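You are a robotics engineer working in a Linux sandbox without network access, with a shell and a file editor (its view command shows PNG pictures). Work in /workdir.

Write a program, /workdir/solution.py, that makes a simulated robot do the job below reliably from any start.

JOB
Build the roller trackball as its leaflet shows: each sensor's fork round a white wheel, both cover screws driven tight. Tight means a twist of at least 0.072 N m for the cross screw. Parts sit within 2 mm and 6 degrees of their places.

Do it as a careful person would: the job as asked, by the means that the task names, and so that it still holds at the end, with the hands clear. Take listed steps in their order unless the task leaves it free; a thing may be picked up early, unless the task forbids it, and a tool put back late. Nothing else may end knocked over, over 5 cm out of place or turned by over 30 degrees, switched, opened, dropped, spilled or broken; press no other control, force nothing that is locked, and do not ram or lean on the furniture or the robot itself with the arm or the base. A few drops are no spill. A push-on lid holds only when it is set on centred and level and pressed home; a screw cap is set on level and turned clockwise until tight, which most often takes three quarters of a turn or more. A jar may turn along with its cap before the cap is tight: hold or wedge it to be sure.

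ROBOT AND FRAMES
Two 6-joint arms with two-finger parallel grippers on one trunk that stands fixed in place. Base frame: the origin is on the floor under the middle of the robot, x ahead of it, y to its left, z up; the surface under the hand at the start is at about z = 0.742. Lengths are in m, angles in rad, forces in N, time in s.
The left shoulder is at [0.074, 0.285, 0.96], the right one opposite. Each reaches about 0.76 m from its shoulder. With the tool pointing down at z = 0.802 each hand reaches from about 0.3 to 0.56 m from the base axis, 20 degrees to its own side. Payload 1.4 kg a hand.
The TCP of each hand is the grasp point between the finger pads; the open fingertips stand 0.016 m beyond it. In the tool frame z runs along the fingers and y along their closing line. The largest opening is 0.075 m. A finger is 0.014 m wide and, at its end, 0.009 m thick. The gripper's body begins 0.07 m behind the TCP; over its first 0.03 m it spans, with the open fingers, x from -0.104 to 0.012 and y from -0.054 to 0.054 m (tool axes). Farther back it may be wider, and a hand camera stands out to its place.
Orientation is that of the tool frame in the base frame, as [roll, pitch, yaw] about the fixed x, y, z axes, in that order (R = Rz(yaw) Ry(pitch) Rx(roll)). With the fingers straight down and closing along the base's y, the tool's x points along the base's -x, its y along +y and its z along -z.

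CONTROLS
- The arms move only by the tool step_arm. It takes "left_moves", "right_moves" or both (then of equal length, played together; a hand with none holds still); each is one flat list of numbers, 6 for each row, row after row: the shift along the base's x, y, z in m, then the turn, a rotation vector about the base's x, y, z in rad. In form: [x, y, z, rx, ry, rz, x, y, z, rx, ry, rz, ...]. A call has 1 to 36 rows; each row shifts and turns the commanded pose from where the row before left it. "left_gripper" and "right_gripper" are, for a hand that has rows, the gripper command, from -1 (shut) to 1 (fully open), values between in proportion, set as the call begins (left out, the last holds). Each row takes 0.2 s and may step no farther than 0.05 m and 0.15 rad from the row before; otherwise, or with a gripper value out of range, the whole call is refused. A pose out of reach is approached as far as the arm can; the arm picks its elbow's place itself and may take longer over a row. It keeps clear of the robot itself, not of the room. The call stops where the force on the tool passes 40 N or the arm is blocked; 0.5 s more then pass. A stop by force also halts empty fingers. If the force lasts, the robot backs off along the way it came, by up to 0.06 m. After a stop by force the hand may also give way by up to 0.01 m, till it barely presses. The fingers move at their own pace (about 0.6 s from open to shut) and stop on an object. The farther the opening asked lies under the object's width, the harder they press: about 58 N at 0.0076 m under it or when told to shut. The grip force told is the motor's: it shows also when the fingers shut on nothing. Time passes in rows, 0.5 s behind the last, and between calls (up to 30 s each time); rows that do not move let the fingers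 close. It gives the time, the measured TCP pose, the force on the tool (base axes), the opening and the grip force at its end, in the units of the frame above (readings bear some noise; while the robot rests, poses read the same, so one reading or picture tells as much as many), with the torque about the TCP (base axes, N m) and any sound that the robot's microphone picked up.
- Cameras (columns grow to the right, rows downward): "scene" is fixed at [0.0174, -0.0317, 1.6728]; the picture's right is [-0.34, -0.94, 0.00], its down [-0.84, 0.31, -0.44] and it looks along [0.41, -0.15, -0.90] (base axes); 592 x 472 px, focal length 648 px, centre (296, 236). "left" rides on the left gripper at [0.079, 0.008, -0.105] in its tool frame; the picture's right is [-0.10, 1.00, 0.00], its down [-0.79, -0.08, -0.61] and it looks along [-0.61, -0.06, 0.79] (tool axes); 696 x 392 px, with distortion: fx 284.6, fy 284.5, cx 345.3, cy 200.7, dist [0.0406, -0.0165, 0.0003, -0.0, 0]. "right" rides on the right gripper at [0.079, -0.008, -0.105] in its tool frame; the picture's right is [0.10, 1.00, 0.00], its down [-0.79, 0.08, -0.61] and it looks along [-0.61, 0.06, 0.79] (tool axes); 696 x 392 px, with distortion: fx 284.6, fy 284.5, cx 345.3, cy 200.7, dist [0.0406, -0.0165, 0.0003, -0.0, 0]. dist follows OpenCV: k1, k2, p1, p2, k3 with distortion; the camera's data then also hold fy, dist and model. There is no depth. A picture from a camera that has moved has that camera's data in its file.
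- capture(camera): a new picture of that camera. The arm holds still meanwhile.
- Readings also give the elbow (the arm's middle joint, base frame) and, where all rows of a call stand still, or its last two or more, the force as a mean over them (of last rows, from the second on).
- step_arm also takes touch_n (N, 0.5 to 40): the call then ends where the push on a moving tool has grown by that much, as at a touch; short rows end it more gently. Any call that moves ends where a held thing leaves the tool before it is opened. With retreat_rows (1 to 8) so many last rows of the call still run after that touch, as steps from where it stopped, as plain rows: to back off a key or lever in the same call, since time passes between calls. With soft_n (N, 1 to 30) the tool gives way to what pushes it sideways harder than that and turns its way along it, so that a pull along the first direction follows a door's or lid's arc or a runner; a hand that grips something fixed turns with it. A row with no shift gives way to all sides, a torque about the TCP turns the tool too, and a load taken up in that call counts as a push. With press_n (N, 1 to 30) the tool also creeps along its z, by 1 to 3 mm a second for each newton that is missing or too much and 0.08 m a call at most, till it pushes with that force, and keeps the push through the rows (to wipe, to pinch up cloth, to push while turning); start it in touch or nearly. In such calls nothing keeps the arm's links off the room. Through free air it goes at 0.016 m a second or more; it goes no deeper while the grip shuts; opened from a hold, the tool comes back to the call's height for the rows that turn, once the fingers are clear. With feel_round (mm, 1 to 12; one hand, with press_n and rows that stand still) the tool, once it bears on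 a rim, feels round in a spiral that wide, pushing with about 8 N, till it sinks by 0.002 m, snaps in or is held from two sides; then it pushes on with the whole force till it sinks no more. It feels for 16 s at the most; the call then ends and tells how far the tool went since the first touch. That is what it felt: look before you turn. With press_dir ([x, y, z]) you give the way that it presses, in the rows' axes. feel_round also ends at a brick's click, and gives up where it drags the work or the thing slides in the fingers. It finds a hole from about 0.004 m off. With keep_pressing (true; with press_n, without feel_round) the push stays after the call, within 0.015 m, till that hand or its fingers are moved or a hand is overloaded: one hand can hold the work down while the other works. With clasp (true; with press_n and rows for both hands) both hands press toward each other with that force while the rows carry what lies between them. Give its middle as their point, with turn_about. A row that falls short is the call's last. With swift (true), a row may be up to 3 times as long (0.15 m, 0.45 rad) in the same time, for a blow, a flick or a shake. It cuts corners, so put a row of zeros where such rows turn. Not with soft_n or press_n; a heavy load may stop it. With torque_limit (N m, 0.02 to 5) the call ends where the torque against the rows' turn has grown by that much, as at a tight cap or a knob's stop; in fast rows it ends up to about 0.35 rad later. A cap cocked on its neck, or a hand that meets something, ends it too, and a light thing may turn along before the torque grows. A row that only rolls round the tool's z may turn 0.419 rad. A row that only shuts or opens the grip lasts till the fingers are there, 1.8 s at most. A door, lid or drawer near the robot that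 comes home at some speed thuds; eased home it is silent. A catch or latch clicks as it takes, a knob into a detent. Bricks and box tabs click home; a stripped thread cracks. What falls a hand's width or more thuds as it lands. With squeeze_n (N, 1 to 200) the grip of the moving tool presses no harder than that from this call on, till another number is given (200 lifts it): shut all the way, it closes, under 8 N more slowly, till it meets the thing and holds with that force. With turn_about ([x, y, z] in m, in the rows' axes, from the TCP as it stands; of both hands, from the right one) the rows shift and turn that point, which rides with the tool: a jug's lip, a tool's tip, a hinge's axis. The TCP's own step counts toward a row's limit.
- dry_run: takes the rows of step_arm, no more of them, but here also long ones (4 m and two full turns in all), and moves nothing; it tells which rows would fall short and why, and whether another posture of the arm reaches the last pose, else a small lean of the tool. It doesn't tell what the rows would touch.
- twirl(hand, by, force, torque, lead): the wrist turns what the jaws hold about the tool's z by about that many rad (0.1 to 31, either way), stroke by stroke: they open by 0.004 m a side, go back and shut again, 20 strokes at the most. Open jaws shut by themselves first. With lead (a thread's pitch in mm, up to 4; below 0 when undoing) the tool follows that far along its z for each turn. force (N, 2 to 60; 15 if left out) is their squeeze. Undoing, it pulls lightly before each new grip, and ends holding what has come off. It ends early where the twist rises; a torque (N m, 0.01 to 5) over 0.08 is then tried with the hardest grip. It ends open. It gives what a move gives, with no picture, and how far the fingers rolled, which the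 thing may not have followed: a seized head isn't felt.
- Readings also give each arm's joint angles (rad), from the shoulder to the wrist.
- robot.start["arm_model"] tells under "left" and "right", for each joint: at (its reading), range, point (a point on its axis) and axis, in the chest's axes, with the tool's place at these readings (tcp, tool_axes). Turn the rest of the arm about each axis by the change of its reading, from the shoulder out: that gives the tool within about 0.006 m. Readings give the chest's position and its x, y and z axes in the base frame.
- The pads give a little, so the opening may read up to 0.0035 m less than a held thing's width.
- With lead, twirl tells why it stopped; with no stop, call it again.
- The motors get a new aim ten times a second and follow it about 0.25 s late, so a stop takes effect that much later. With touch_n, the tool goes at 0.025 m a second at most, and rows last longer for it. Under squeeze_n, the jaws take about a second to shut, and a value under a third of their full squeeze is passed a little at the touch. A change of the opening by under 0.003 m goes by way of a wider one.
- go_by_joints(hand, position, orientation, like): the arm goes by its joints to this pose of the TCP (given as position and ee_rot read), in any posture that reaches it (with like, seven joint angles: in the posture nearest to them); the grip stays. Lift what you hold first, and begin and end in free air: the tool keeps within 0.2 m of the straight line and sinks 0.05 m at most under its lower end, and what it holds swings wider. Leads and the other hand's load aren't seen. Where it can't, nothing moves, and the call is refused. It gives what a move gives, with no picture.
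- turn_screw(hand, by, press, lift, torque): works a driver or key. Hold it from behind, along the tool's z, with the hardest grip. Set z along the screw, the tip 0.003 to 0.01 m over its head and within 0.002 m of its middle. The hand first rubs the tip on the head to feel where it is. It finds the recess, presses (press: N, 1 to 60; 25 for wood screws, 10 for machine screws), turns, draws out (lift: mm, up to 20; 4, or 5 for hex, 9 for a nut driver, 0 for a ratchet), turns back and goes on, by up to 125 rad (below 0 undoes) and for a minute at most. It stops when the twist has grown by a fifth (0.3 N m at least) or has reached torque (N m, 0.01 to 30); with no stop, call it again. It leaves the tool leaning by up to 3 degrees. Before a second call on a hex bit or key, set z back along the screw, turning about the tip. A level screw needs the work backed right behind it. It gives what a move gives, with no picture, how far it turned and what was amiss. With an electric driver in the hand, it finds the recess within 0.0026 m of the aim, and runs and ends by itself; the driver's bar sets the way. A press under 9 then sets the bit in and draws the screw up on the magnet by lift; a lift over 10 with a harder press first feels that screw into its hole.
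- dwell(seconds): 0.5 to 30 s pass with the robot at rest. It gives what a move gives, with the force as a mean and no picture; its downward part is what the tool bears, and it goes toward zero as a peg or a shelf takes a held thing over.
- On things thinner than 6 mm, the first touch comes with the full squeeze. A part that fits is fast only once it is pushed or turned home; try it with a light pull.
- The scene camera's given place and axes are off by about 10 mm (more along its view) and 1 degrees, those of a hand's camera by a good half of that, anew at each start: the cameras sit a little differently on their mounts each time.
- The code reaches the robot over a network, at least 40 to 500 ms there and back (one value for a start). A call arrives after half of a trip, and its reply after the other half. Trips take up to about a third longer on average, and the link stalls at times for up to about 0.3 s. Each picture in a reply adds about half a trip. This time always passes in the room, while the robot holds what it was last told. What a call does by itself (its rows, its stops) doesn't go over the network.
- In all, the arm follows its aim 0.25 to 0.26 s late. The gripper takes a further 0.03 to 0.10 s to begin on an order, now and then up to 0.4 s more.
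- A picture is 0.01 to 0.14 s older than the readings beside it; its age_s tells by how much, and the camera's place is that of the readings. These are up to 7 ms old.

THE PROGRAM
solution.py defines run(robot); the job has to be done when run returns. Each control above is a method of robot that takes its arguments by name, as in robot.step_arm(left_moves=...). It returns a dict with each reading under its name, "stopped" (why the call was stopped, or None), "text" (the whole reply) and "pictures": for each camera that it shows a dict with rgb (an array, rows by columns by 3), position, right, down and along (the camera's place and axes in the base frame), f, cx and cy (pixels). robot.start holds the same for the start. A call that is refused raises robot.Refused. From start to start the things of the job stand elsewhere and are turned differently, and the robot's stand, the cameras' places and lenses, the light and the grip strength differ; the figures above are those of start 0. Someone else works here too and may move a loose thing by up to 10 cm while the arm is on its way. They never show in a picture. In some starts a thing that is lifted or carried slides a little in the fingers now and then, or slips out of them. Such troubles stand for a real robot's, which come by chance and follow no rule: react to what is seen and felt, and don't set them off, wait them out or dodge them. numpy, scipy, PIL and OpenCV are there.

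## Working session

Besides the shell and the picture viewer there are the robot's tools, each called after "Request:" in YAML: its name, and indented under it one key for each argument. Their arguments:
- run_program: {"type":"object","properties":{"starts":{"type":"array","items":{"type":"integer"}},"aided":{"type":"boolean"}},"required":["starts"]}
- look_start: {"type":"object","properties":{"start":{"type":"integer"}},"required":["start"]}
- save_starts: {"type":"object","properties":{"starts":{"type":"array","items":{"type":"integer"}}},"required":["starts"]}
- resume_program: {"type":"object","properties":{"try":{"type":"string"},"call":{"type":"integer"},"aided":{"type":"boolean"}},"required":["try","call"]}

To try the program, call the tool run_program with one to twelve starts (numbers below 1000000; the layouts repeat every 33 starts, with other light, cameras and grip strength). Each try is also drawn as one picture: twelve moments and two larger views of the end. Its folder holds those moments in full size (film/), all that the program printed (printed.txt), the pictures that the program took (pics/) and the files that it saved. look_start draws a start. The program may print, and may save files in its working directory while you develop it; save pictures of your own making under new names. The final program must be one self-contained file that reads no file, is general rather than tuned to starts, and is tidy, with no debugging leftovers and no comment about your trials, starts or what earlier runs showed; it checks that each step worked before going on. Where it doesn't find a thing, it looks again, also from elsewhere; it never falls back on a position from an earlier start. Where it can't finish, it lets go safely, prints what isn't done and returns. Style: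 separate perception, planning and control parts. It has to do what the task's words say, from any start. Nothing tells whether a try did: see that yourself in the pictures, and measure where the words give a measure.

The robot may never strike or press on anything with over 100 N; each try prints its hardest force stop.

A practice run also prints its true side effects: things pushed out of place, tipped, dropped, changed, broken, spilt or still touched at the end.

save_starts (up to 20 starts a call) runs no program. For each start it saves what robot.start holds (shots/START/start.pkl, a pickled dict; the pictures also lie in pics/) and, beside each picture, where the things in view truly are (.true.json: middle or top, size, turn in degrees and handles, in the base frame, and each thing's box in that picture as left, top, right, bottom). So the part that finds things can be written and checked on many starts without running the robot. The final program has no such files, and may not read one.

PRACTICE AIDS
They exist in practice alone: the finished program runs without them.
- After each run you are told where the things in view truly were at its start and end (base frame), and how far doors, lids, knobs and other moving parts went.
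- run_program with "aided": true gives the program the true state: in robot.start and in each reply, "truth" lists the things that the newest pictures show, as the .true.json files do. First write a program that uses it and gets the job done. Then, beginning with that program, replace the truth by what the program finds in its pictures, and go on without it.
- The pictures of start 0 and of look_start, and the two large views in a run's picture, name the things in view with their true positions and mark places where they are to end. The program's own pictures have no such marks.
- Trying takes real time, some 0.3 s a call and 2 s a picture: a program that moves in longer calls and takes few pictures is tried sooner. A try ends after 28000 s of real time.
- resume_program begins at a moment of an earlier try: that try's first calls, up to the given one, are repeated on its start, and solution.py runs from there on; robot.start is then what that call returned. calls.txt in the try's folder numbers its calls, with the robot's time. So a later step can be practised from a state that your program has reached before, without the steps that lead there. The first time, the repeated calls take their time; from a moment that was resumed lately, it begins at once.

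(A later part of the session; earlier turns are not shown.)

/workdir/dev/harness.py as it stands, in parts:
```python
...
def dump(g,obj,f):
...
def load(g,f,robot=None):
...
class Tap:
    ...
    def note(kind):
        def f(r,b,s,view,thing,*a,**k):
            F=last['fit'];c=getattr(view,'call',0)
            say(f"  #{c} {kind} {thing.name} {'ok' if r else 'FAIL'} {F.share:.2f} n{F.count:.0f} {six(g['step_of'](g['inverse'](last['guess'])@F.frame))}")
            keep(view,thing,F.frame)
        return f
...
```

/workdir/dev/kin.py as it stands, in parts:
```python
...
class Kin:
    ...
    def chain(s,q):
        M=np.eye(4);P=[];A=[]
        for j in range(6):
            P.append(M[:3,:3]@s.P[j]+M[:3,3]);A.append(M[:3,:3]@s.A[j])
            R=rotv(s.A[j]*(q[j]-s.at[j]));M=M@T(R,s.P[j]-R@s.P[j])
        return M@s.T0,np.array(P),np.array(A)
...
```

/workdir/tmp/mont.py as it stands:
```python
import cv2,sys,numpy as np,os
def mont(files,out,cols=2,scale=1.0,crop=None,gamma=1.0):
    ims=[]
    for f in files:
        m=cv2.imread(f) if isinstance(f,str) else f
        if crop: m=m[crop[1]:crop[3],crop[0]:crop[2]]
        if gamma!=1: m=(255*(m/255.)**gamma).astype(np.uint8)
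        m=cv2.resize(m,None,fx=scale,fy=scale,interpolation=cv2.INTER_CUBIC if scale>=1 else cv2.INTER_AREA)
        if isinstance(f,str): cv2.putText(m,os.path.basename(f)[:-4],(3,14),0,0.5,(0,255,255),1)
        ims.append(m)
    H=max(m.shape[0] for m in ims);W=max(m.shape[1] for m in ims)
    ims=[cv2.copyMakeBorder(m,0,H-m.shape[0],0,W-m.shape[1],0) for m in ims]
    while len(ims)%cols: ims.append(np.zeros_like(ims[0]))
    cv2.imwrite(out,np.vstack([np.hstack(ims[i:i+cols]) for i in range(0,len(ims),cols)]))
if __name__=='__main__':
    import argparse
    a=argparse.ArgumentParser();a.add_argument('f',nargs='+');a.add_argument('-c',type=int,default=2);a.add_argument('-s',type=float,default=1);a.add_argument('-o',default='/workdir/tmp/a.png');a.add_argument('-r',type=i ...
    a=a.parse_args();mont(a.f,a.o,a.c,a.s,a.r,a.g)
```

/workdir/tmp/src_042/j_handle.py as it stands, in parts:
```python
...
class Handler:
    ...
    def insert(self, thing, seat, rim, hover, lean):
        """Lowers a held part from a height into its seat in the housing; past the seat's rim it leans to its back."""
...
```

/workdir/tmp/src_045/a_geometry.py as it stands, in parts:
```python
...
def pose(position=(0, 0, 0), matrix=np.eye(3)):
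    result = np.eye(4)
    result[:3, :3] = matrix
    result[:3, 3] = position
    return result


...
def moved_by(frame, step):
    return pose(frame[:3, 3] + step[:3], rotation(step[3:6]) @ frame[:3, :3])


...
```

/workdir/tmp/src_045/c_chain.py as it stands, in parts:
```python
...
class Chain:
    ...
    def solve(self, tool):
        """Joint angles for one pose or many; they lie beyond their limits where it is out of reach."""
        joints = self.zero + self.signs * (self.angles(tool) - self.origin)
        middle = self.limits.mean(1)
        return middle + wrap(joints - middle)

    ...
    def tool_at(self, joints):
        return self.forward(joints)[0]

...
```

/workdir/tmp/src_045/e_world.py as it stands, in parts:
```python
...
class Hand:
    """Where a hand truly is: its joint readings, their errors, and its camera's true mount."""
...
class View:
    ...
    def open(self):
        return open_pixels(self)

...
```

```bash
cd /workdir; cat dev/lib.py | head -30; cat > tmp/t90.py <<'E'
import sys;sys.path.insert(0,'/workdir/dev')
from views import *
run,a,b=sys.argv[1],int(sys.argv[2]),int(sys.argv[3]);hand=sys.argv[4] if len(sys.argv)>4 else 'right'
np.set_printoptions(precision=1,suppress=True,linewidth=200)
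st,L=pickle.load(open(f'/workdir/runs/{run}/log.pkl','rb'));st=st[0]
H=Hand(hand,st);cmd=H.chain.tool_at(H.read);prev=H.read
for c,n,k,r in L:
    if n=='go_by_joints' and k['hand']==hand: cmd=pose(k['position'],Rotation.from_euler('xyz',k['orientation']).as_matrix())
    rows=np.reshape(k.get(hand+'_moves',[]),(-1,6)) if n=='step_arm' else []
    cs=[]
    for row in rows: cmd=moved_by(cmd,row);cs.append(cmd)
    if hand+'_position' in r:
        H.note(r)
        if r.get('stopped'): cmd=H.chain.tool_at(H.read)
        if a<=c<=b and cs:
            q=H.chain.solve(np.array(cs[-2:]))
            print(c,len(cs),'moved',(H.read-prev)*1e3,'lag',(q[0]-H.read)*1e3,'slack',(q[-1]-H.read)*1e3,'F',r[hand+'_force'])
            if c==b: print('   q',H.read.round(3).tolist(), r[hand+'_joint angles'])
        prev=H.read
E
python tmp/t90.py 046_start146 316 326; python tmp/t90.py 046_start150 303 312;  python tmp/t90.py 046_start145 368 377
```

```text
import sys,glob,pickle,json,os
sys.path.insert(0,'/workdir/tmp')
from mont import mont
for _f in sorted(glob.glob('/workdir/src/[a-y]_*.py')): exec(compile(open(_f).read(),_f,'exec'))
np.set_printoptions(precision=2,suppress=True,linewidth=200)
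def shot(s): return pickle.load(open(f'/workdir/shots/{s}/start.pkl','rb'))
def truths(s):
    T={}
    for c in ('scene','left','right'):
        for t in json.load(open(f'/workdir/shots/{s}/pics/000_{c}.true.json'))['things']: T[(t['name'],tuple(t['centre']))]=t
    return list(T.values())
def rpose(r,h): return pose(r[h+'_position'],Rotation.from_euler('xyz',r[h+'_ee_rot']).as_matrix())
def draw(pic,items,scale=3,roi=None,gamma=0.7,show=None):
    im=(255*np.clip(pic.rgb[:,:,::-1],0,1)**gamma).astype(np.uint8)
    E=[Edges(pic,s,f,[(a,b) for a,b,*_ in items if b is not f],u[0] if u else f[:3,2]) for s,f,*u in items[:show]]
    if roi is None:
        px=E[0].pixels;roi=[*np.maximum(px.min(0)-8,0).astype(int),*(px.max(0)+8).astype(int)]
    im=cv2.resize(im[roi[1]:roi[3],roi[0]:roi[2]],None,fx=scale,fy=scale,interpolation=cv2.INTER_CUBIC)
    for e in E:
        if len(e.index)==0: continue
        e.search(1.5,0)
        for p,w,o in zip(e.pixels,e.weights,e.offsets):
            c=(0,0,255) if w>0.4 and abs(o)<0.8 else (255,0,255)
            cv2.circle(im,tuple(np.rint(((p-roi[:2]+0.5)*scale-0.5)*16).astype(int)),(8 if scale<2 else 16) if scale<5 else 24,c,-1,cv2.LINE_AA,4)
    return im
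316 21 moved [-493.8  568.1 -918.1  348.8  -15.8  952.9] lag [-12.6  22.3  -7.2   4.9 -14.   17.2] slack [ -1.5 -12.8  14.3 -16.6   4.2   3.2] F [2.4, 0.1, 0.1]
318 12 moved [  -7.6   33.7   53.9 -117.    12.7   -5.5] lag [-10.5  18.7  58.6 -36.3  17.1  -9.6] slack [  0.7 -15.3  39.1 -16.4  -0.4   5.2] F [0.5, 0.5, 0.8]
320 4 moved [ 0.1 -0.6 18.1 13.9 -8.7  0. ] lag [ -0.6  -9.3  31.3   2.3 -17.    2. ] slack [ -0.7  -9.2  10.4 -18.7   0.8   2. ] F [-0.2, -0.8, 0.2]
321 4 moved [  0.6   0.4   5.4 -10.5  -0.4  -6.4] lag [ -1.1  -9.9  27.9 -29.4  -0.  -11.6] slack [-1.1 -9.9  6.7 -9.6  0.   2.3] F [-0.9, -0.6, -0.2]
322 4 moved [-0.5 -2.4  1.3 -3.3  5.   7.5] lag [-0.  -7.6  3.5 -5.  16.5 16.3] slack [-0.1 -7.3  3.  -4.8 -1.   2.4] F [-0.3, -0.3, -0.4]
323 4 moved [ 0.1  1.4  4.8  0.7 -1.6  6.1] lag [ -0.7 -10.9  25.4  -8.5   1.   16.6] slack [ -0.6 -11.    4.   -8.7   1.    2.9] F [-2.1, -0.2, -0.9]
324 4 moved [ -0.    2.8 -11.3   2.7  -0.4  -6. ] lag [ -0.5 -12.8  16.  -33.4  -0.2 -10.5] slack [ -0.6 -12.5  15.6 -13.   -0.2   3.3] F [0.6, 0.1, 0.5]
325 4 moved [ -0.6  -0.  -17.1  10.    1.8   1.4] lag [  0.   -9.9  48.  -18.1  -2.4   1.4] slack [ -0.   -9.5  25.8 -17.9  -2.4   1.4] F [-0.4, 0.4, -0.4]
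326 10 moved [ -1.4 -24.5 -73.8 114.4  -1.4  -1.5] lag [  0.8 -49.1 -24.5  10.2   0.8   4.3] slack [  0.9 -15.1  -3.6 -10.1   0.9   4.3] F [1.3, 0.6, 0.0]
   q [0.245, 1.134, 0.741, 1.245, 1.543, -0.039] [0.246, 1.133, 0.0, 0.744, 1.243, 1.545, -0.038]
303 35 moved [-478.9  458.2 -740.6  283.2    6.9 1967.9] lag [ 10.6  31.4 -21.9 -12.4  11.6  14.8] slack [-1.  -6.9 -3.6  0.5 -2.4 -0.3] F [-1.6, -0.3, -0.7]
305 12 moved [  -8.3   36.    82.7 -113.3    0.1    0.8] lag [-10.   34.6   7.3  -7.5  18.1  15. ] slack [  1.5  -3.  -11.2   5.4   4.6  -0.7] F [0.4, -0.4, -0.9]
307 4 moved [ -5.7  -1.2   9.2  -7.1 -20.5 -10.2] lag [-10.8  -4.3 -12.2   6.4 -12.4 -13.2] slack [  0.4  -4.6 -11.8   6.3   1.9   2.4] F [-3.1, -1.0, -0.2]
308 4 moved [ 0.8  0.4 -6.3  1.7  4.8  1.7] lag [ -0.1  -5.9 -21.1  15.5  12.9  18.4] slack [-0.2 -6.1 -3.7  3.5 -1.3  3.3] F [-0.3, 0.5, 0.1]
309 4 moved [ -0.4   1.5   3.7  -1.7  -5.5 -12.3] lag [  1.2  -7.3  -6.5   2.  -10.1 -12.4] slack [ 1.1 -7.  -7.1  2.3  3.5  3. ] F [-2.1, -1.0, -0.3]
310 4 moved [  0.9   0.3 -17.3  12.8   4.2  14.8] lag [ -0.2  -6.  -11.4   9.1  14.6  18. ] slack [-0.1 -6.4  6.2 -3.5  1.5  3. ] F [2.5, 2.3, -0.4]
311 4 moved [-0.1 -1.5 31.  -5.6  4.6 13.5] lag [ 0.7 -4.3 -8.8  5.  13.8 15.8] slack [  0.7  -4.1 -25.1   4.8   0.7   0.3] F [-0.8, -0.9, -0.1]
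312 10 moved [  0.6 -44.5 -56.   96.9   0.8   0.6] lag [  0.1 -37.6 -27.9  18.9   0.4   1.1] slack [  0.1   0.4 -12.6   7.1   0.4   1.1] F [1.0, -0.6, -0.7]
   q [0.388, 1.117, 0.799, 1.217, 1.555, 1.192] [0.387, 1.114, 0.0, 0.805, 1.215, 1.553, 1.192]
368 18 moved [ -197.2   674.  -1051.9   522.3   -37.   -436.3] lag [ -8.7  26.2 -14.1  10.9 -12.1 -12. ] slack [ 1.  -6.   3.6 -9.8  3.7  0.7] F [-0.4, -0.3, 0.3]
370 12 moved [  -0.    53.7   52.8 -106.6    5.1   -4. ] lag [ -9.9  18.4  27.2 -27.8  15.7 -10. ] slack [ -0.2 -14.    9.2  -7.3   0.    2.8] F [-0.6, -0.6, 0.1]
372 4 moved [  0.3   0.  -15.5  15.5  -0.    0.3] lag [ 1.1 -7.2 -9.9 14.8  1.8  2.3] slack [ 1.1 -7.1  8.6 -5.6  1.8  2.2] F [0.1, 0.6, -0.3]
373 4 moved [ 0.3  0.1 14.6 -0.8  0.5 -4.7] lag [ 1.1 -7.3 13.7 -5.9  1.2 -9.9] slack [ 1.2 -7.6 -3.8 -6.1  1.2  3.2] F [-2.0, -0.1, -0.5]
374 4 moved [-0.2 -1.2  1.5 -2.3 -0.1  0.8] lag [  1.7  -5.9 -24.8  -4.4   1.8   2. ] slack [ 1.8 -5.8 -7.8 -4.3  1.8  2.1] F [0.4, -0.3, -0.6]
375 4 moved [-0.1  0.4 -1.1  0.7  0.  -0.1] lag [  1.7  -7.4 -25.5  16.2   1.7   3. ] slack [ 1.6 -7.4 -7.5 -4.4  1.7  2.9] F [-0.4, -0.8, -1.1]
376 4 moved [  0.2   0.1 -21.    0.   -0.7   6.2] lag [ 1.3 -7.2 -6.2 -6.2  2.3 11.4] slack [ 1.2 -7.4 13.2 -6.6  2.3 -1.6] F [-0.3, -0.2, -0.3]
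377 10 moved [  0.4 -26.3 -80.1 111.4   0.1   0.4] lag [  1.  -50.3  -5.1   9.4   1.6   0.6] slack [  1.1 -19.   14.3 -11.9   1.6   0.6] F [2.1, 0.4, -0.1]
   q [0.524, 1.091, 0.832, 1.244, 1.603, -0.019] [0.524, 1.093, 0.0, 0.827, 1.248, 1.602, -0.019]
```

```bash
cd /workdir; cat > tmp/t90.py <<'E'
import sys;sys.path.insert(0,'/workdir/dev')
from views import *
run,a,b=sys.argv[1],int(sys.argv[2]),int(sys.argv[3]);hand=sys.argv[4] if len(sys.argv)>4 else 'right'
np.set_printoptions(precision=0,suppress=True,linewidth=200)
st,L=pickle.load(open(f'/workdir/runs/{run}/log.pkl','rb'));st=st[0]
H=Hand(hand,st);cmd=H.chain.tool_at(H.read);prev=H.read;J0=None
for c,n,k,r in L:
    if n=='go_by_joints' and k['hand']==hand: cmd=pose(k['position'],Rotation.from_euler('xyz',k['orientation']).as_matrix())
    rows=np.reshape(k.get(hand+'_moves',[]),(-1,6)) if n=='step_arm' else []
    cs=[]
    for row in rows: cmd=moved_by(cmd,row);cs.append(cmd)
    if hand+'_position' in r:
        H.note(r);J=np.delete(r[hand+'_joint angles'],2)
        if r.get('stopped'): cmd=H.chain.tool_at(H.read)
        if a<=c<=b and cs:
            q=H.chain.solve(np.array(cs[-2:]))
            if J0 is None: J0=J
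            f=lambda v:str((v*1e3)[1:4].round().astype(int))
            print(c,len(cs),'J',f(J-J0),'ik',f(H.read-J0),'cmd',f(q[0]-J0),'slack',f(q[-1]-J0),'t',r['time'],r[hand+'_elbow'])
        prev=H.read
E
python tmp/t90.py 046_start146 316 326; python tmp/t90.py 046_start150 303 312;  python tmp/t90.py 046_start145 368 377; cat src/c_chain.py
```

```text
316 21 J [0 0 0] ik [-3  4 -2] cmd [20 -3  2] slack [-15  18 -19] t 630.1 [0.3089, -0.2379, 1.0746]
318 12 J [  31   57 -118] ik [  31   58 -119] cmd [  50  116 -156] slack [  16   97 -136] t 634.0 [0.3121, -0.2353, 1.0662]
320 4 J [  31   75 -106] ik [  30   76 -106] cmd [  21  107 -103] slack [  21   86 -124] t 636.0 [0.3121, -0.2353, 1.0662]
321 4 J [  31   80 -116] ik [  31   81 -116] cmd [  21  109 -146] slack [  21   88 -126] t 637.5 [0.3121, -0.2353, 1.0662]
322 4 J [  31   77 -116] ik [  28   83 -119] cmd [  21   86 -124] slack [  21   86 -124] t 638.9 [0.3121, -0.2353, 1.0662]
323 4 J [  31   85 -116] ik [  30   87 -119] cmd [  19  113 -127] slack [  19   91 -127] t 640.4 [0.3121, -0.2353, 1.0662]
324 4 J [  31   78 -116] ik [  33   76 -116] cmd [  20   92 -149] slack [  20   92 -129] t 641.8 [0.3121, -0.2353, 1.0662]
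325 4 J [  31   61 -108] ik [  33   59 -106] cmd [  23  107 -124] slack [  23   85 -124] t 643.2 [0.3121, -0.2353, 1.0662]
326 10 J [  7 -12   6] ik [  8 -15   8] cmd [-41 -39  18] slack [ -7 -18  -2] t 645.9 [0.3118, -0.2375, 1.0747]
303 35 J [0 0 0] ik [ 0 -2  2] cmd [ 32 -24 -11] slack [-7 -6  2] t 611.2 [0.2976, -0.1978, 1.0738]
305 12 J [  35   84 -113] ik [  36   80 -112] cmd [  71   88 -119] slack [  33   69 -106] t 614.7 [0.302, -0.1983, 1.0652]
307 4 J [  35   91 -118] ik [  35   90 -119] cmd [  31   77 -112] slack [  30   78 -112] t 616.5 [0.3018, -0.2044, 1.0651]
308 4 J [  35   86 -117] ik [  35   83 -117] cmd [  29   62 -102] slack [  29   80 -114] t 618.0 [0.3018, -0.2044, 1.0651]
309 4 J [  35   92 -122] ik [  37   87 -119] cmd [  30   81 -117] slack [  30   80 -116] t 619.4 [0.3018, -0.2044, 1.0651]
310 4 J [  35   75 -110] ik [  37   70 -106] cmd [ 31  58 -97] slack [  31   76 -109] t 620.8 [0.3018, -0.2044, 1.0651]
311 4 J [  35  103 -113] ik [  36  101 -112] cmd [  31   92 -107] slack [  32   76 -107] t 622.2 [0.3018, -0.2044, 1.0651]
312 10 J [-12  51 -17] ik [ -9  45 -15] cmd [-46  17   4] slack [-8 32 -7] t 624.8 [0.2979, -0.2021, 1.0768]
368 18 J [0 0 0] ik [1 0 1] cmd [ 27 -14  12] slack [-5  3 -9] t 833.5 [0.2741, -0.1736, 1.0896]
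370 12 J [  54   53 -106] ik [  55   53 -106] cmd [  73   80 -133] slack [  41   62 -113] t 837.5 [0.2821, -0.172, 1.0755]
372 4 J [ 54  37 -91] ik [ 55  37 -90] cmd [ 48  27 -75] slack [ 48  46 -96] t 839.9 [0.2821, -0.172, 1.0755]
373 4 J [ 54  51 -91] ik [ 55  52 -91] cmd [ 48  65 -97] slack [ 47  48 -97] t 841.5 [0.2821, -0.172, 1.0755]
374 4 J [ 54  53 -92] ik [ 54  53 -93] cmd [ 48  28 -98] slack [ 48  45 -97] t 843.2 [0.2821, -0.172, 1.0755]
375 4 J [ 54  53 -92] ik [ 54  52 -92] cmd [ 47  26 -76] slack [ 47  44 -97] t 844.9 [0.2821, -0.172, 1.0755]
376 4 J [ 56  30 -91] ik [ 54  31 -92] cmd [ 47  25 -99] slack [ 47  44 -99] t 846.6 [0.2819, -0.1712, 1.0736]
377 10 J [ 30 -54  23] ik [ 28 -49  19] cmd [-22 -54  28] slack [  9 -35   7] t 849.4 [0.2803, -0.1728, 1.0813]
def turns_about(axis, angles):
    k = skew(axis)
    return np.eye(3) + np.sin(angles)[..., None, None] * k + (1 - np.cos(angles))[..., None, None] * (k @ k)


def dot(a, b):
    return (a * b).sum(-1)


def angle_about(axis, a, b):
    return np.arctan2(dot(axis, np.cross(a, b)), dot(a, b))


class Chain:
    """An arm's kinematics: a base yaw, three parallel pitch joints, a wrist yaw and a roll."""

    JOINTS = [0, 1, 3, 4, 5, 6]

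    def __init__(self, model, chest):
        self.zero = np.array(model["at"])[self.JOINTS]
        self.limits = np.array(model["range"])[self.JOINTS]
        self.points = np.array(model["point"])[self.JOINTS] + chest
        self.axes = unit(np.array(model["axis"])[self.JOINTS])
        self.tool = pose(np.array(model["tcp"]) + chest, Rotation.from_matrix(np.array(model["tool_axes"]).T).as_matrix())
        self.base = self.points[0] * [1, 1, 0]
        wrist = self.points[5] + self.axes[5] * dot(self.points[4] - self.points[5], self.axes[5])
        self.wrist = apply(inverse(self.tool), wrist)
        self.shoulder = np.array([np.linalg.norm((self.points[1] - self.base)[:2]), self.points[1, 2]])
        self.links = np.linalg.norm(np.diff(self.points[1:4], axis=0), axis=1)
        side, across = self.plane(self.tool, wrist)[1:]
        self.knuckle = np.array([across, np.cross(across, side)]) @ (self.points[3] - wrist)
        self.signs = np.sign(dot(self.axes, np.array([UP, side, side, side, across, self.tool[:3, 2]])))
        self.origin = self.angles(self.tool)
        self.limits[2, 0] = self.zero[2] - self.origin[2] + 0.2

    def plane(self, tool, wrist):
        """The arm's plane (outward and sideways) and the wrist yaw's axis."""
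        outward = unit((wrist - self.base) * [1, 1, 0])
        side = np.cross(UP, outward)
        return outward, side, unit(np.cross(tool[..., :3, 2], side))

    def angles(self, tool):
        wrist = tool[..., :3, :3] @ self.wrist + tool[..., :3, 3]
        outward, side, across = self.plane(tool, wrist)
        knuckle = wrist + self.knuckle[0] * across + self.knuckle[1] * np.cross(across, side)
        reach = dot(knuckle - self.base, outward) - self.shoulder[0] + 1j * (knuckle[..., 2] - self.shoulder[1])
        upper, fore = self.links
        cosine = (np.abs(reach) ** 2 - upper ** 2 - fore ** 2) / (2 * upper * fore)
        elbow = np.arccos(np.clip(cosine, -1, 1))
        lift = -np.angle(reach * np.conj(upper + fore * np.exp(-1j * elbow)))
        return np.stack([np.arctan2(outward[..., 1], outward[..., 0]), lift, elbow,
                         angle_about(side, outward, across) - lift - elbow,
                         angle_about(across, side, tool[..., :3, 2]),
                         angle_about(tool[..., :3, 2], across, -tool[..., :3, 0])], -1)

    def solve(self, tool):
        """Joint angles for one pose or many; they lie beyond their limits where it is out of reach."""
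        joints = self.zero + self.signs * (self.angles(tool) - self.origin)
        middle = self.limits.mean(1)
        return middle + wrap(joints - middle)

    def forward(self, joints):
        """The tool's pose, and each joint's point and axis, for one set of angles or many."""
        matrix, offset = np.eye(3), np.zeros(np.shape(joints)[:-1] + (3,))
        points, axes = [], []
        for index, (point, axis) in enumerate(zip(self.points, self.axes)):
            points.append(matrix @ point + offset)
            matrix = matrix @ turns_about(axis, (joints - self.zero)[..., index])
            offset = points[-1] - matrix @ point
            axes.append(matrix @ axis)
        tool = np.zeros(offset.shape[:-1] + (4, 4)) + np.eye(4)
        tool[..., :3, :3], tool[..., :3, 3] = matrix @ self.tool[:3, :3], matrix @ self.tool[:3, 3] + offset
        return tool, np.stack(points, -2), np.stack(axes, -2)

    def tool_at(self, joints):
        return self.forward(joints)[0]

    def jacobian(self, joints):
        tool, points, axes = self.forward(joints)
        return np.vstack([np.cross(axes, tool[:3, 3] - points).T, axes.T])

    def leeway(self, joints):
        """How far the nearest joint is from its limit; negative where out of reach."""
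        return np.minimum(joints - self.limits[:, 0], self.limits[:, 1] - joints).min(-1)
```

```bash
cd /workdir; cat > tmp/t91.py <<'E'
import sys;sys.path.insert(0,'/workdir/dev')
from views import *
D=[]
for run in sorted(glob.glob('/workdir/runs/046_*')):
    st,L=pickle.load(open(run+'/log.pkl','rb'));st=st[0]
    for hand in ('right','left'):
        H=Hand(hand,st);cmd=H.chain.tool_at(H.read);J0=np.delete(st[hand+'_joint angles'],2);last=H.chain.solve(cmd)
        for c,n,k,r in L:
            if n=='go_by_joints' and k['hand']==hand: cmd=pose(k['position'],Rotation.from_euler('xyz',k['orientation']).as_matrix())
            rows=np.reshape(k.get(hand+'_moves',[]),(-1,6)) if n=='step_arm' else []
            cs=[]
            for row in rows: cmd=moved_by(cmd,row);cs.append(cmd)
            if hand+'_position' in r:
                H.note(r);J=np.delete(r[hand+'_joint angles'],2)
                if r.get('stopped'): cmd=H.chain.tool_at(H.read)
                elif cs:
                    q=H.chain.solve(np.array(cs));D.append(dict(run=run[-3:],hand=hand,c=c,q=q,last=last,J0=J0,J=J,ik=H.read,rows=rows,z=r[hand+'_position'][2],w=r[hand+'_width']));last=q[-1]
                J0=J
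pickle.dump(D,open('/workdir/tmp/d91.pkl','wb'));print(len(D),H.chain.limits[2,0]-0.2,H.chain.links)
E
python tmp/t91.py; cat > tmp/t92.py <<'E'
import pickle,numpy as np
np.set_printoptions(precision=1,suppress=True,linewidth=200)
D=pickle.load(open('/workdir/tmp/d91.pkl','rb'))
for lo,hi in ((0,.85),(.85,1.0),(1.0,1.2),(1.2,1.6),(1.6,2.0),(2,3)):
    S=[d for d in D if lo<d['J'][2]<=hi]
    still=np.array([d['J']-d['J0'] for d in S if np.abs(d['rows']).max()<2e-4]).reshape(-1,6)*1e3
    T=[d for d in S if len(d['rows'])==4 and np.abs(d['q'][2,2]-d['q'][3,2])<6e-3]
    un=np.array([d['J'][2]-d['J0'][2] for d in T])*1e3
    out=[]
    for way in (1,-1):
        M=[d for d in S if len(d['rows'])>=4 and way*(d['q'][-2,2]-d['q'][-1,2])>8e-3 and np.abs(d['q'][-2]-d['q'][-3]).max()<2e-3 and way*(d['J'][2]-d['J0'][2])>3e-3]
        lag=np.array([d['q'][-2,2]-d['J'][2] for d in M])*1e3
        out.append(f'{len(M)} lag {np.median(lag):.1f} sd {lag.std():.1f} mad {1.48*np.median(np.abs(lag-np.median(lag))):.1f}' if len(M) else '-')
    print(lo,hi,'still',len(still),still.std(0) if len(still) else '','unasked J3',len(un),f'{un.std():.1f}',out)
E
python tmp/t92.py
```

```text
6657 0.24033374237793903 [0.26 0.25]
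0 0.85 still 14 [0.8 0.9 1.7 1.5 1.1 0. ] unasked J3 45 5.4 ['46 lag 16.5 sd 11.1 mad 9.0', '111 lag -16.6 sd 13.9 mad 14.2']
0.85 1.0 still 22 [0.8 0.8 3.  1.4 0.9 0.4] unasked J3 60 2.6 ['52 lag 12.2 sd 9.2 mad 6.7', '62 lag -15.6 sd 9.4 mad 10.3']
1.0 1.2 still 25 [0.8 0.5 0.7 1.4 1.3 0.8] unasked J3 82 1.5 ['46 lag 15.4 sd 6.7 mad 6.7', '69 lag -17.5 sd 7.4 mad 7.9']
1.2 1.6 still 68 [0.9 0.9 0.7 2.8 1.8 1.2] unasked J3 678 11.4 ['264 lag 13.0 sd 6.4 mad 6.1', '349 lag -19.4 sd 7.3 mad 5.5']
1.6 2.0 still 83 [1.  0.6 0.4 1.7 2.  1. ] unasked J3 674 7.3 ['554 lag 15.1 sd 8.3 mad 5.8', '413 lag -17.6 sd 8.6 mad 7.4']
2 3 still 46 [1.4 0.5 0.8 3.4 1.5 0.7] unasked J3 87 5.0 ['203 lag 13.6 sd 4.9 mad 4.7', '47 lag -19.2 sd 3.6 mad 3.4']
```

```bash
cd /workdir; cat > tmp/t92.py <<'E'
import pickle,numpy as np
np.set_printoptions(precision=2,suppress=True,linewidth=200)
D=pickle.load(open('/workdir/tmp/d91.pkl','rb'))
X=[];Y=[];K=[]
for p,d in zip(D,D[1:]):
    if p['run']!=d['run'] or p['hand']!=d['hand'] or len(d['rows'])<4 or d['z']<0.765: continue
    way=np.sign(d['q'][-2,2]-d['q'][-1,2])
    if abs(d['q'][-2,2]-d['q'][-1,2])<8e-3 or np.abs(d['q'][-2]-d['q'][-3]).max()>2e-3 or way*(d['J'][2]-d['J0'][2])<3e-3 or d['J'][2]>1.15: continue
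    res=d['J'][2]-(d['q'][-2,2]+0.002-way*0.0155)
    w=np.array([0,-.5,1,-.5,0,0])/1.5
    X.append([1e-3,way*1e-3,(p['ik']-p['J'])[2],(d['ik']-d['J'])[2],np.clip(w@(d['q'][-2]-d['last']),-.05,.05),w@(d['q'][-2]-d['q'][-1]),w@(d['q'][-2]-d['J0']).clip(-.06,.06),(p['J']-p['q'][-1])[2]]);Y.append(res);K.append((d['run'],d['hand'],d['c'],len(d['rows']),d['J'][2]))
X=np.array(X)*1e3;Y=np.array(Y)*1e3
b=np.linalg.lstsq(X,Y,rcond=None)[0];print(len(Y),Y.std(),(Y-X@b).std(),b,np.sqrt(np.diag(np.linalg.inv(X.T@X)))*Y.std())
for run in sorted({k[0] for k in K}):
    print(run,' '.join(f'{k[2]}:{y:.0f}' for k,y in zip(K,Y) if k[0]==run and k[4]<0.9)[:260])
E
python tmp/t92.py
```

```text
365 10.803802711966428 9.832880467440209 [-1.04  5.82 -0.4  -0.54 -0.2  -0.06  0.1   0.4 ] [0.66 2.07 0.26 0.22 0.07 0.12 0.07 0.06]
145 219:-13 221:-19 223:0 231:-10 368:-3 377:-17 386:-17 397:-25
146 70:-1 72:-16 74:1 77:2 79:-14 316:-14 318:-46 320:-19 321:-16 323:-14 326:10 338:-17 340:4 342:-14 343:-18 344:1 345:-8 358:-22 63:-4 65:17 105:13 107:9 112:-2
147 35:-3 193:11 200:12 267:-2 269:-9 273:2 275:-18 277:-7 280:-4 281:-8 282:1 382:-3 384:-2 386:2 387:-1 389:-10 451:9 453:-6 458:-11 43:-3 101:10 103:1 106:-0 107:9 109:3 160:21 162:1 165:1 166:3 167:4 168:-2 170:26
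150 191:-17 202:-3 303:7 305:10 308:6 310:-1 311:25 312:17 321:-17 358:-10 378:-41 380:-18 382:-5 385:-15 130:-8 137:4 230:13 232:13 240:16 277:14
152 35:-19 88:0 91:-16 94:-18 102:-12 246:-7 249:-15 251:5 255:-23 256:-8 263:7 265:9 268:-5 273:6 275:6 278:9 76:35 80:-24 81:-3 83:36
155 41:-3 71:20 121:11 132:18 189:17 219:14 270:12 327:12 411:30 425:0 480:32 63:-7 113:-2 194:-1 197:-13 212:-1 309:-23 404:1 418:1 464:-12
158 268:8 272:14 183:-4
159 35:-1 41:8 225:12 227:21 229:4 233:2 319:-14
160 35:-6 229:-13 352:-25 354:1 358:2 364:-7
162 147:3 149:21 150:17 151:7 154:4 155:-4 156:7 157:6 159:-23 340:11 342:13 345:4 351:6 353:17 378:6 380:-5 387:11 114:2 118:-24 121:-4 124:-4 126:-5 129:-1 135:8 136:-9 138:0 164:21 265:12
163 41:-5 394:-9 396:-3 398:3 405:-14 48:-3 50:5 53:6
164 137:-9 143:-7 144:-3 298:-12 300:-2 303:-4 304:-0 306:-2 311:-6 313:-3 316:-5 317:8 318:-9 323:-23 325:-9 327:0 329:2 330:-19 331:-3 338:10 340:-2 344:-5 399:-20 401:-9 403:7 404:-3 405:-7 409:-7 429:6 431:2 438:0
```

```bash
cd /workdir; cat src/g_survey.py; grep -n "^def \|^class " src/f_search.py; sed -n '/^def likeness/,$p' src/f_search.py
```

```text
def levelled(frame, lying=np.eye(4)):
    """The nearest pose at which a thing lies on the table in a given way."""
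    frame = frame @ inverse(lying)
    return flat(*frame[:2, 3], yaw_of(frame)) @ lying


def resting_of(thing):
    """Of the ways in which a thing can lie, the one nearest to how it is turned."""
    lyings = [lying for lying, _ in RESTINGS.get(thing.shape, [(LYING_DRIVER if thing.shape is DRIVER else np.eye(4), 0)])]
    return max(lyings, key=lambda lying: lying[2, :3] @ thing.where()[2, :3]) if thing.shape is SENSOR else lyings[0]


def footprint(thing, margin):
    """The chart's cells under a thing, and within a margin round it."""
    outline = np.int32(CHART.cells(apply(thing.where(), thing.shape.corners)))[::-1].T.copy()
    return cv2.dilate(cv2.fillConvexPoly(np.zeros(CHART.size, np.uint8), cv2.convexHull(outline), 1), CHART.disc(margin)) > 0


def large_patches(mask, area):
    _, labels, stats, _ = cv2.connectedComponentsWithStats(np.uint8(mask))
    return (labels > 0) & (stats[labels, cv2.CC_STAT_AREA] * CHART.cell ** 2 > area)


class Survey:
    """Finds the things of the job in views from high up, and charts whatever else is in the way."""

    PROPOSED = np.diag(np.square([5 * MM, 5 * MM, 1 * MM, 0.2 * DEG, 0.5 * DEG, 4 * DEG]))
    LEVEL = np.array([2 * MM, 2 * MM, 2 * MM, 2 * DEG, 2 * DEG, 5 * DEG])
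    LEANING = np.array([4 * MM, 4 * MM, 5 * MM, 10 * DEG, 10 * DEG, 5 * DEG])

    def __init__(self, world):
        self.world, self.views = world, []
        self.heights, self.margins = np.zeros(CHART.size), np.ones(CHART.size)
        self.bare = np.zeros(CHART.size, bool)
        self.wall = -0.44

    def landmarks(self):
        """The large things that lie on the table, or should."""
        return [thing for thing in self.world.things.values() if thing.carrier is None and thing.shape in LARGE]

    def take_in(self, views):
        """Works through a new set of views."""
        self.views = views
        for hand in self.world.hands.values():
            own = [view for view in views if view.hand is hand]
            if own and hand.mount_spread is None:
                hand.gain = white_balance(own)
                for view in own:
                    view.picture.rebalance(hand.gain)
                    hand.calibrate(view.picture)
                    del view.open
        unseen = set(self.landmarks())
        for least, things in ((0.62, self.landmarks()), (0.47, unseen)):
            for view in views if things else ():
                self.world.age(view)
                unseen -= {thing for thing in list(things) if self.sight(view, thing, least)}
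        for thing in set(self.landmarks()) - unseen:
            thing.lost = False
            if thing.shape is COVER:
                self.find_holes(thing, views)

    def find_holes(self, cover, views):
        """Turns the believed cover by a right angle if the views are darker where its holes would then be."""
        around = np.array(list(itertools.product(np.arange(-3, 3.1) * MM, np.arange(-3, 3.1) * MM, [0])))

        def shade(angle):
            holes = apply(cover.where() @ turn(z=angle), np.c_[SCREW_HOLES, (23.1, 23.1)] * MM)
            shades = [view.picture.sample(view.picture.project(apply(inverse(view.camera()), hole + around * scale))[None]).mean(-1)
                      for view in views for hole in holes[view.shows(holes)] for scale in (1, 3)]
            return np.median([near.min() / np.median(wide) for near, wide in zip(shades[::2], shades[1::2])] or [0.7])

        if shade(np.pi / 2) < shade(0):
            self.world.turn_over(cover, np.pi / 2)

    def sight(self, view, thing, least):
        """Looks for a large thing where it is believed to be, then all over the picture."""
        world, known = self.world, thing in self.world.slots
        if known:
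            doubt = world.doubt(view, thing)
            if view.shows(apply(thing.where(), thing.shape.points)).mean() < 0.3 and not thing.lost:
                return False
            if np.diag(doubt)[:2].max() < (9 * MM) ** 2 and world.observe(view, thing, least=least - 0.08):
                return True
        lying = LYING_DRIVER if thing.shape is DRIVER else np.eye(4)
        trials = [Thing(thing.name, thing.shape, frame) for frame in propose_large(view, thing.shape, lying)]
        fits = [world.match(view, trial, world.doubt(view, trial) + self.PROPOSED) for trial in trials]
        fit = max(fits, key=lambda fit: fit.share * np.sqrt(fit.count), default=None)
        if fit is None or fit.share < least or fit.count < 130:
            return False
        frame = view.camera() @ fit.frame
        if known and thing.shape is COVER and abs(wrap(yaw_of(frame) - yaw_of(thing.frame))) > 0.8:
            frame = frame @ turn(z=np.pi / 2 * np.round((yaw_of(thing.frame) - yaw_of(frame)) / (np.pi / 2)))
        step = step_of(inverse(thing.frame) @ frame) if known else None
        if not known or step @ np.linalg.solve(doubt + self.PROPOSED, step) > 25:
            thing.frame = levelled(frame, lying)
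            world.set_down(thing, 0.05)
        return world.observe(view, thing, inverse(view.camera()) @ frame, least - 0.08) is not None

    def unexplained(self, view, tint=None):
        """A picture's classes of colour, without the pixels in which known things (or their pieces of a tint) show."""
        return np.where(silhouette(view.picture, self.world.bodies(view), 4, tint), np.uint8(UNSEEN), view.tints)

    def blobs(self, tint, height, areas):
        """Places where the views agree on a blob of one colour that no known thing explains, the surest first."""
        sightings, charts = [], []
        for view in self.views:
            tints = self.unexplained(view, tint)
            sightings += propose_small(view, tints, tint, height, areas)
            charts.append(chart_of(view, tints, height))
        ranked = []
        while sightings:
            gaps = np.linalg.norm(np.array(sightings)[:, None] - sightings, axis=2)
            gaps = gaps[(gaps < 12 * MM).sum(1).argmax()]
            place = np.median(np.array(sightings)[gaps < 12 * MM], 0)
            open_views = sum(chart[CHART.cells(place)] != UNSEEN for chart in charts)
            ranked.append(((gaps < 12 * MM).sum() / (open_views + 1.5), place))
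            sightings = [sighting for sighting, gap in zip(sightings, gaps) if gap > 20 * MM]
        return [place for merit, place in sorted(ranked, key=lambda entry: -entry[0]) if merit > 0.12]

    def recognise(self, views, thing, place, hints):
        """Finds a part near a place in the newest of some close views; returns whether it is not yet sure how it lies."""
        (merit, level, fit), *rivals = self.identify(views, thing, place, hints)
        view, frame = views[-1], views[-1].camera() @ fit.frame
        if merit < 0.74:
            thing.lost = True
            return False
        confirmed = not thing.lost and are_alike(thing.shape, frame, thing.frame)
        if not confirmed:
            thing.frame = levelled(frame, RESTINGS[thing.shape][0][0]) if level else frame
            self.world.set_down(thing, level=level)
        self.world.observe(view, thing, pose(fit.frame[:3, 3], (inverse(view.camera()) @ thing.frame)[:3, :3]) if confirmed else fit.frame, 0.3)
        return not (confirmed or level or thing.shape is BALL) or any(
            rival > merit - 0.12 and not are_alike(thing.shape, other.frame, fit.frame) for rival, _, other in rivals)

    def identify(self, views, thing, place, hints):
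        """The likeliest poses of a part near a place, the best first: merit, whether it lies as usual, and fit in the last view."""
        world, shape, cameras = self.world, thing.shape, np.array([view.camera() for view in views])
        charts = [np.where(silhouette(view.picture, [body for body in world.bodies(view, thing) if body[0] not in LARGE], 1),
                           np.uint8(UNSEEN), view.tints) for view in views]

        def sketch_at(frames, reach):
            """The mean likeness near a pose for each view, and the poses at which it is found."""
            scores, frames = zip(*(likeness(view, tints, shape, inverse(camera) @ frame, reach)
                                   for view, tints, camera, frame in zip(views, charts, cameras, frames)))
            return np.mean(scores), cameras @ frames

        def best_of(tries):
            return max((sketch_at(frames, 4) for frames in tries), key=lambda entry: entry[0])[1]

        def set_on(floor, frames):
            """The poses moved along their lines of sight until the part's lowest point is at a height."""
            corners = apply(frames, shape.corners)
            sights = corners.mean(1) - cameras[:, :3, 3]
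            return np.array([pose(sight * (floor - lowest) / sight[2]) for sight, lowest in zip(sights, corners[..., 2].min(1))]) @ frames

        floor, trials = world.floor_for(thing, place), []
        sketches = [(index > 0, *sketch_at([flat(*place[:2], yaw * DEG, floor) @ lying] * len(views), 70))
                    for index, (lying, yaws) in enumerate(RESTINGS[shape]) for yaw in range(0, yaws, 10)]
        for rare, _, frames in sorted(sketches, key=lambda entry: 0.06 * entry[0] - entry[1]):
            if len(trials) < 7 and all(np.linalg.norm(gap_between(trial[2][0], frames[0])[3:]) > 0.25 for trial in trials):
                floor = world.floor_for(thing, apply(frames[-1], shape.corners).mean(0))
                level = not rare and floor < TABLE + MM
                frames = best_of(set_on(floor + height * MM, frames) for height in ((0,) if level else (0, -5, 5, 10)))
                trials.append((rare, level, best_of(frames @ turn(*frames[0, 2, :3] * yaw * DEG) for yaw in (0, -2, 2, -4, 4))))
        found = []
        for rare, level, frames in trials + [(False, False, [hint] * len(views)) for hint in hints]:
            merits, fits = zip(*(self.judge(view, tints, Thing(thing.name, shape, frame), level)
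                                 for view, tints, frame in zip(views, charts, frames)))
            found.append((np.mean(merits) - 0.06 * rare, level, fits[-1]))
        return sorted(found, key=lambda entry: -entry[0])

    def judge(self, view, tints, trial, level):
        """The merit, by colours and edges, of the best fit near a part's pose; and that fit."""
        spread = self.world.doubt(view, trial) + in_own_axes(trial.frame, self.LEVEL if level else self.LEANING)
        fits = [self.world.match(view, trial, spread, inverse(view.camera()) @ trial.frame, reach) for reach in (0, 3)]
        return max(((min(likeness(view, tints, trial.shape, fit.frame)[0] + 0.3 * min(fit.share, 1.1), 0.3 + 1.2 * fit.share), fit)
                    for fit in fits), key=lambda entry: entry[0])

    def chart(self):
        """Charts the bare table, how high the things may be that hide the rest of it, and the wall at its right end."""
        bare, busy = np.zeros(CHART.size, bool), np.zeros(CHART.size, bool)
        for view in self.views:
            chart = chart_of(view, self.unexplained(view), 0)
            bare |= cv2.morphologyEx(np.uint8(chart == BARE), cv2.MORPH_OPEN, CHART.disc(9 * MM)) > 0
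            busy |= chart > BARE
        for thing in [thing for thing in self.world.present() if thing.carrier is None]:
            bare |= footprint(thing, 12 * MM)
        far = CHART.places(np.indices(CHART.size).transpose(1, 2, 0))[..., 0] > 0.62
        bare &= ~far | large_patches(bare, 0.01)
        hidden = np.uint8((busy | far) & ~bare & (np.cumsum(bare, 0) > 8))
        solid = cv2.morphologyEx(hidden, cv2.MORPH_OPEN, CHART.disc(12 * MM))
        signs = large_patches(solid & far, 0.02)
        for row in range(len(signs) - 2, 0, -1):
            signs[row] |= signs[row + 1] & (solid[row] > 0)
        # The tall signs at the back lean away; anything else may have upright sides and sharp corners.
        boxes = cv2.dilate(solid & ~signs, CHART.disc(6 * MM)) & hidden
        self.margins = cv2.distanceTransform(1 - boxes, cv2.DIST_L2, 5) * CHART.cell
        depth = np.maximum(cv2.distanceTransform(solid | boxes, cv2.DIST_L2, 5), np.cumsum(signs, 0)) * CHART.cell
        self.heights = np.minimum(np.maximum(np.minimum(6 * depth, 0.04), 2.75 * depth), 0.27)
        middle = bare[slice(*CHART.cells([(0.3, 0), (0.5, 0)])[0])]
        self.bare, self.wall = bare, CHART.places((0, np.median(middle.argmax(1))))[1]


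14:class Grid:
37:def silhouette(picture, bodies, margin, tint=None):
50:def chart_of(view, image, height):
62:def open_pixels(view):
70:def work_area(view):
78:def white_balance(views):
88:def tints_of(view):
104:def sketch(shape):
117:def agreement(view, shape, frames):
125:def propose_large(view, shape, lying):
152:def propose_small(view, tints, tint, height, areas):
168:def portrait(picture, shape, frame):
181:def likeness(view, tints, shape, frame, reach=0):
193:def are_alike(shape, first, second):
def likeness(view, tints, shape, frame, reach=0):
    """How well a small shape agrees with a picture's classes of colour at best, within some pixels of a pose, and where."""
    corner, expected, weights = portrait(view.picture, shape, frame)
    rows, columns = np.float32(np.indices(np.add(expected.shape, 2 * reach)) + corner[::-1, None, None] - reach)
    seen = cv2.remap(tints, columns, rows, cv2.INTER_NEAREST)
    scores = sum(cv2.matchTemplate(LIKENESS[tint][seen], weights * (expected == tint), cv2.TM_CCORR) for tint in np.unique(expected))
    slide = np.array(np.unravel_index(scores.argmax(), scores.shape))[::-1] - reach
    middle, up = apply(frame, shape.corners).mean(0), view.camera()[2, :3]
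    ray = view.picture.rays(view.picture.project(middle) + slide)[0]
    return scores.max(), pose(ray * (middle @ up) / (ray @ up) - middle) @ frame


def are_alike(shape, first, second):
    """Whether a shape fills much the same space at two poses, apart from a shift."""
    first, second = (corners - corners.mean(0) for corners in (apply(first, shape.corners), apply(second, shape.corners)))
    return cKDTree(first).query(second)[0].max() < 0.085 * np.ptp(shape.corners, axis=0).max()
```

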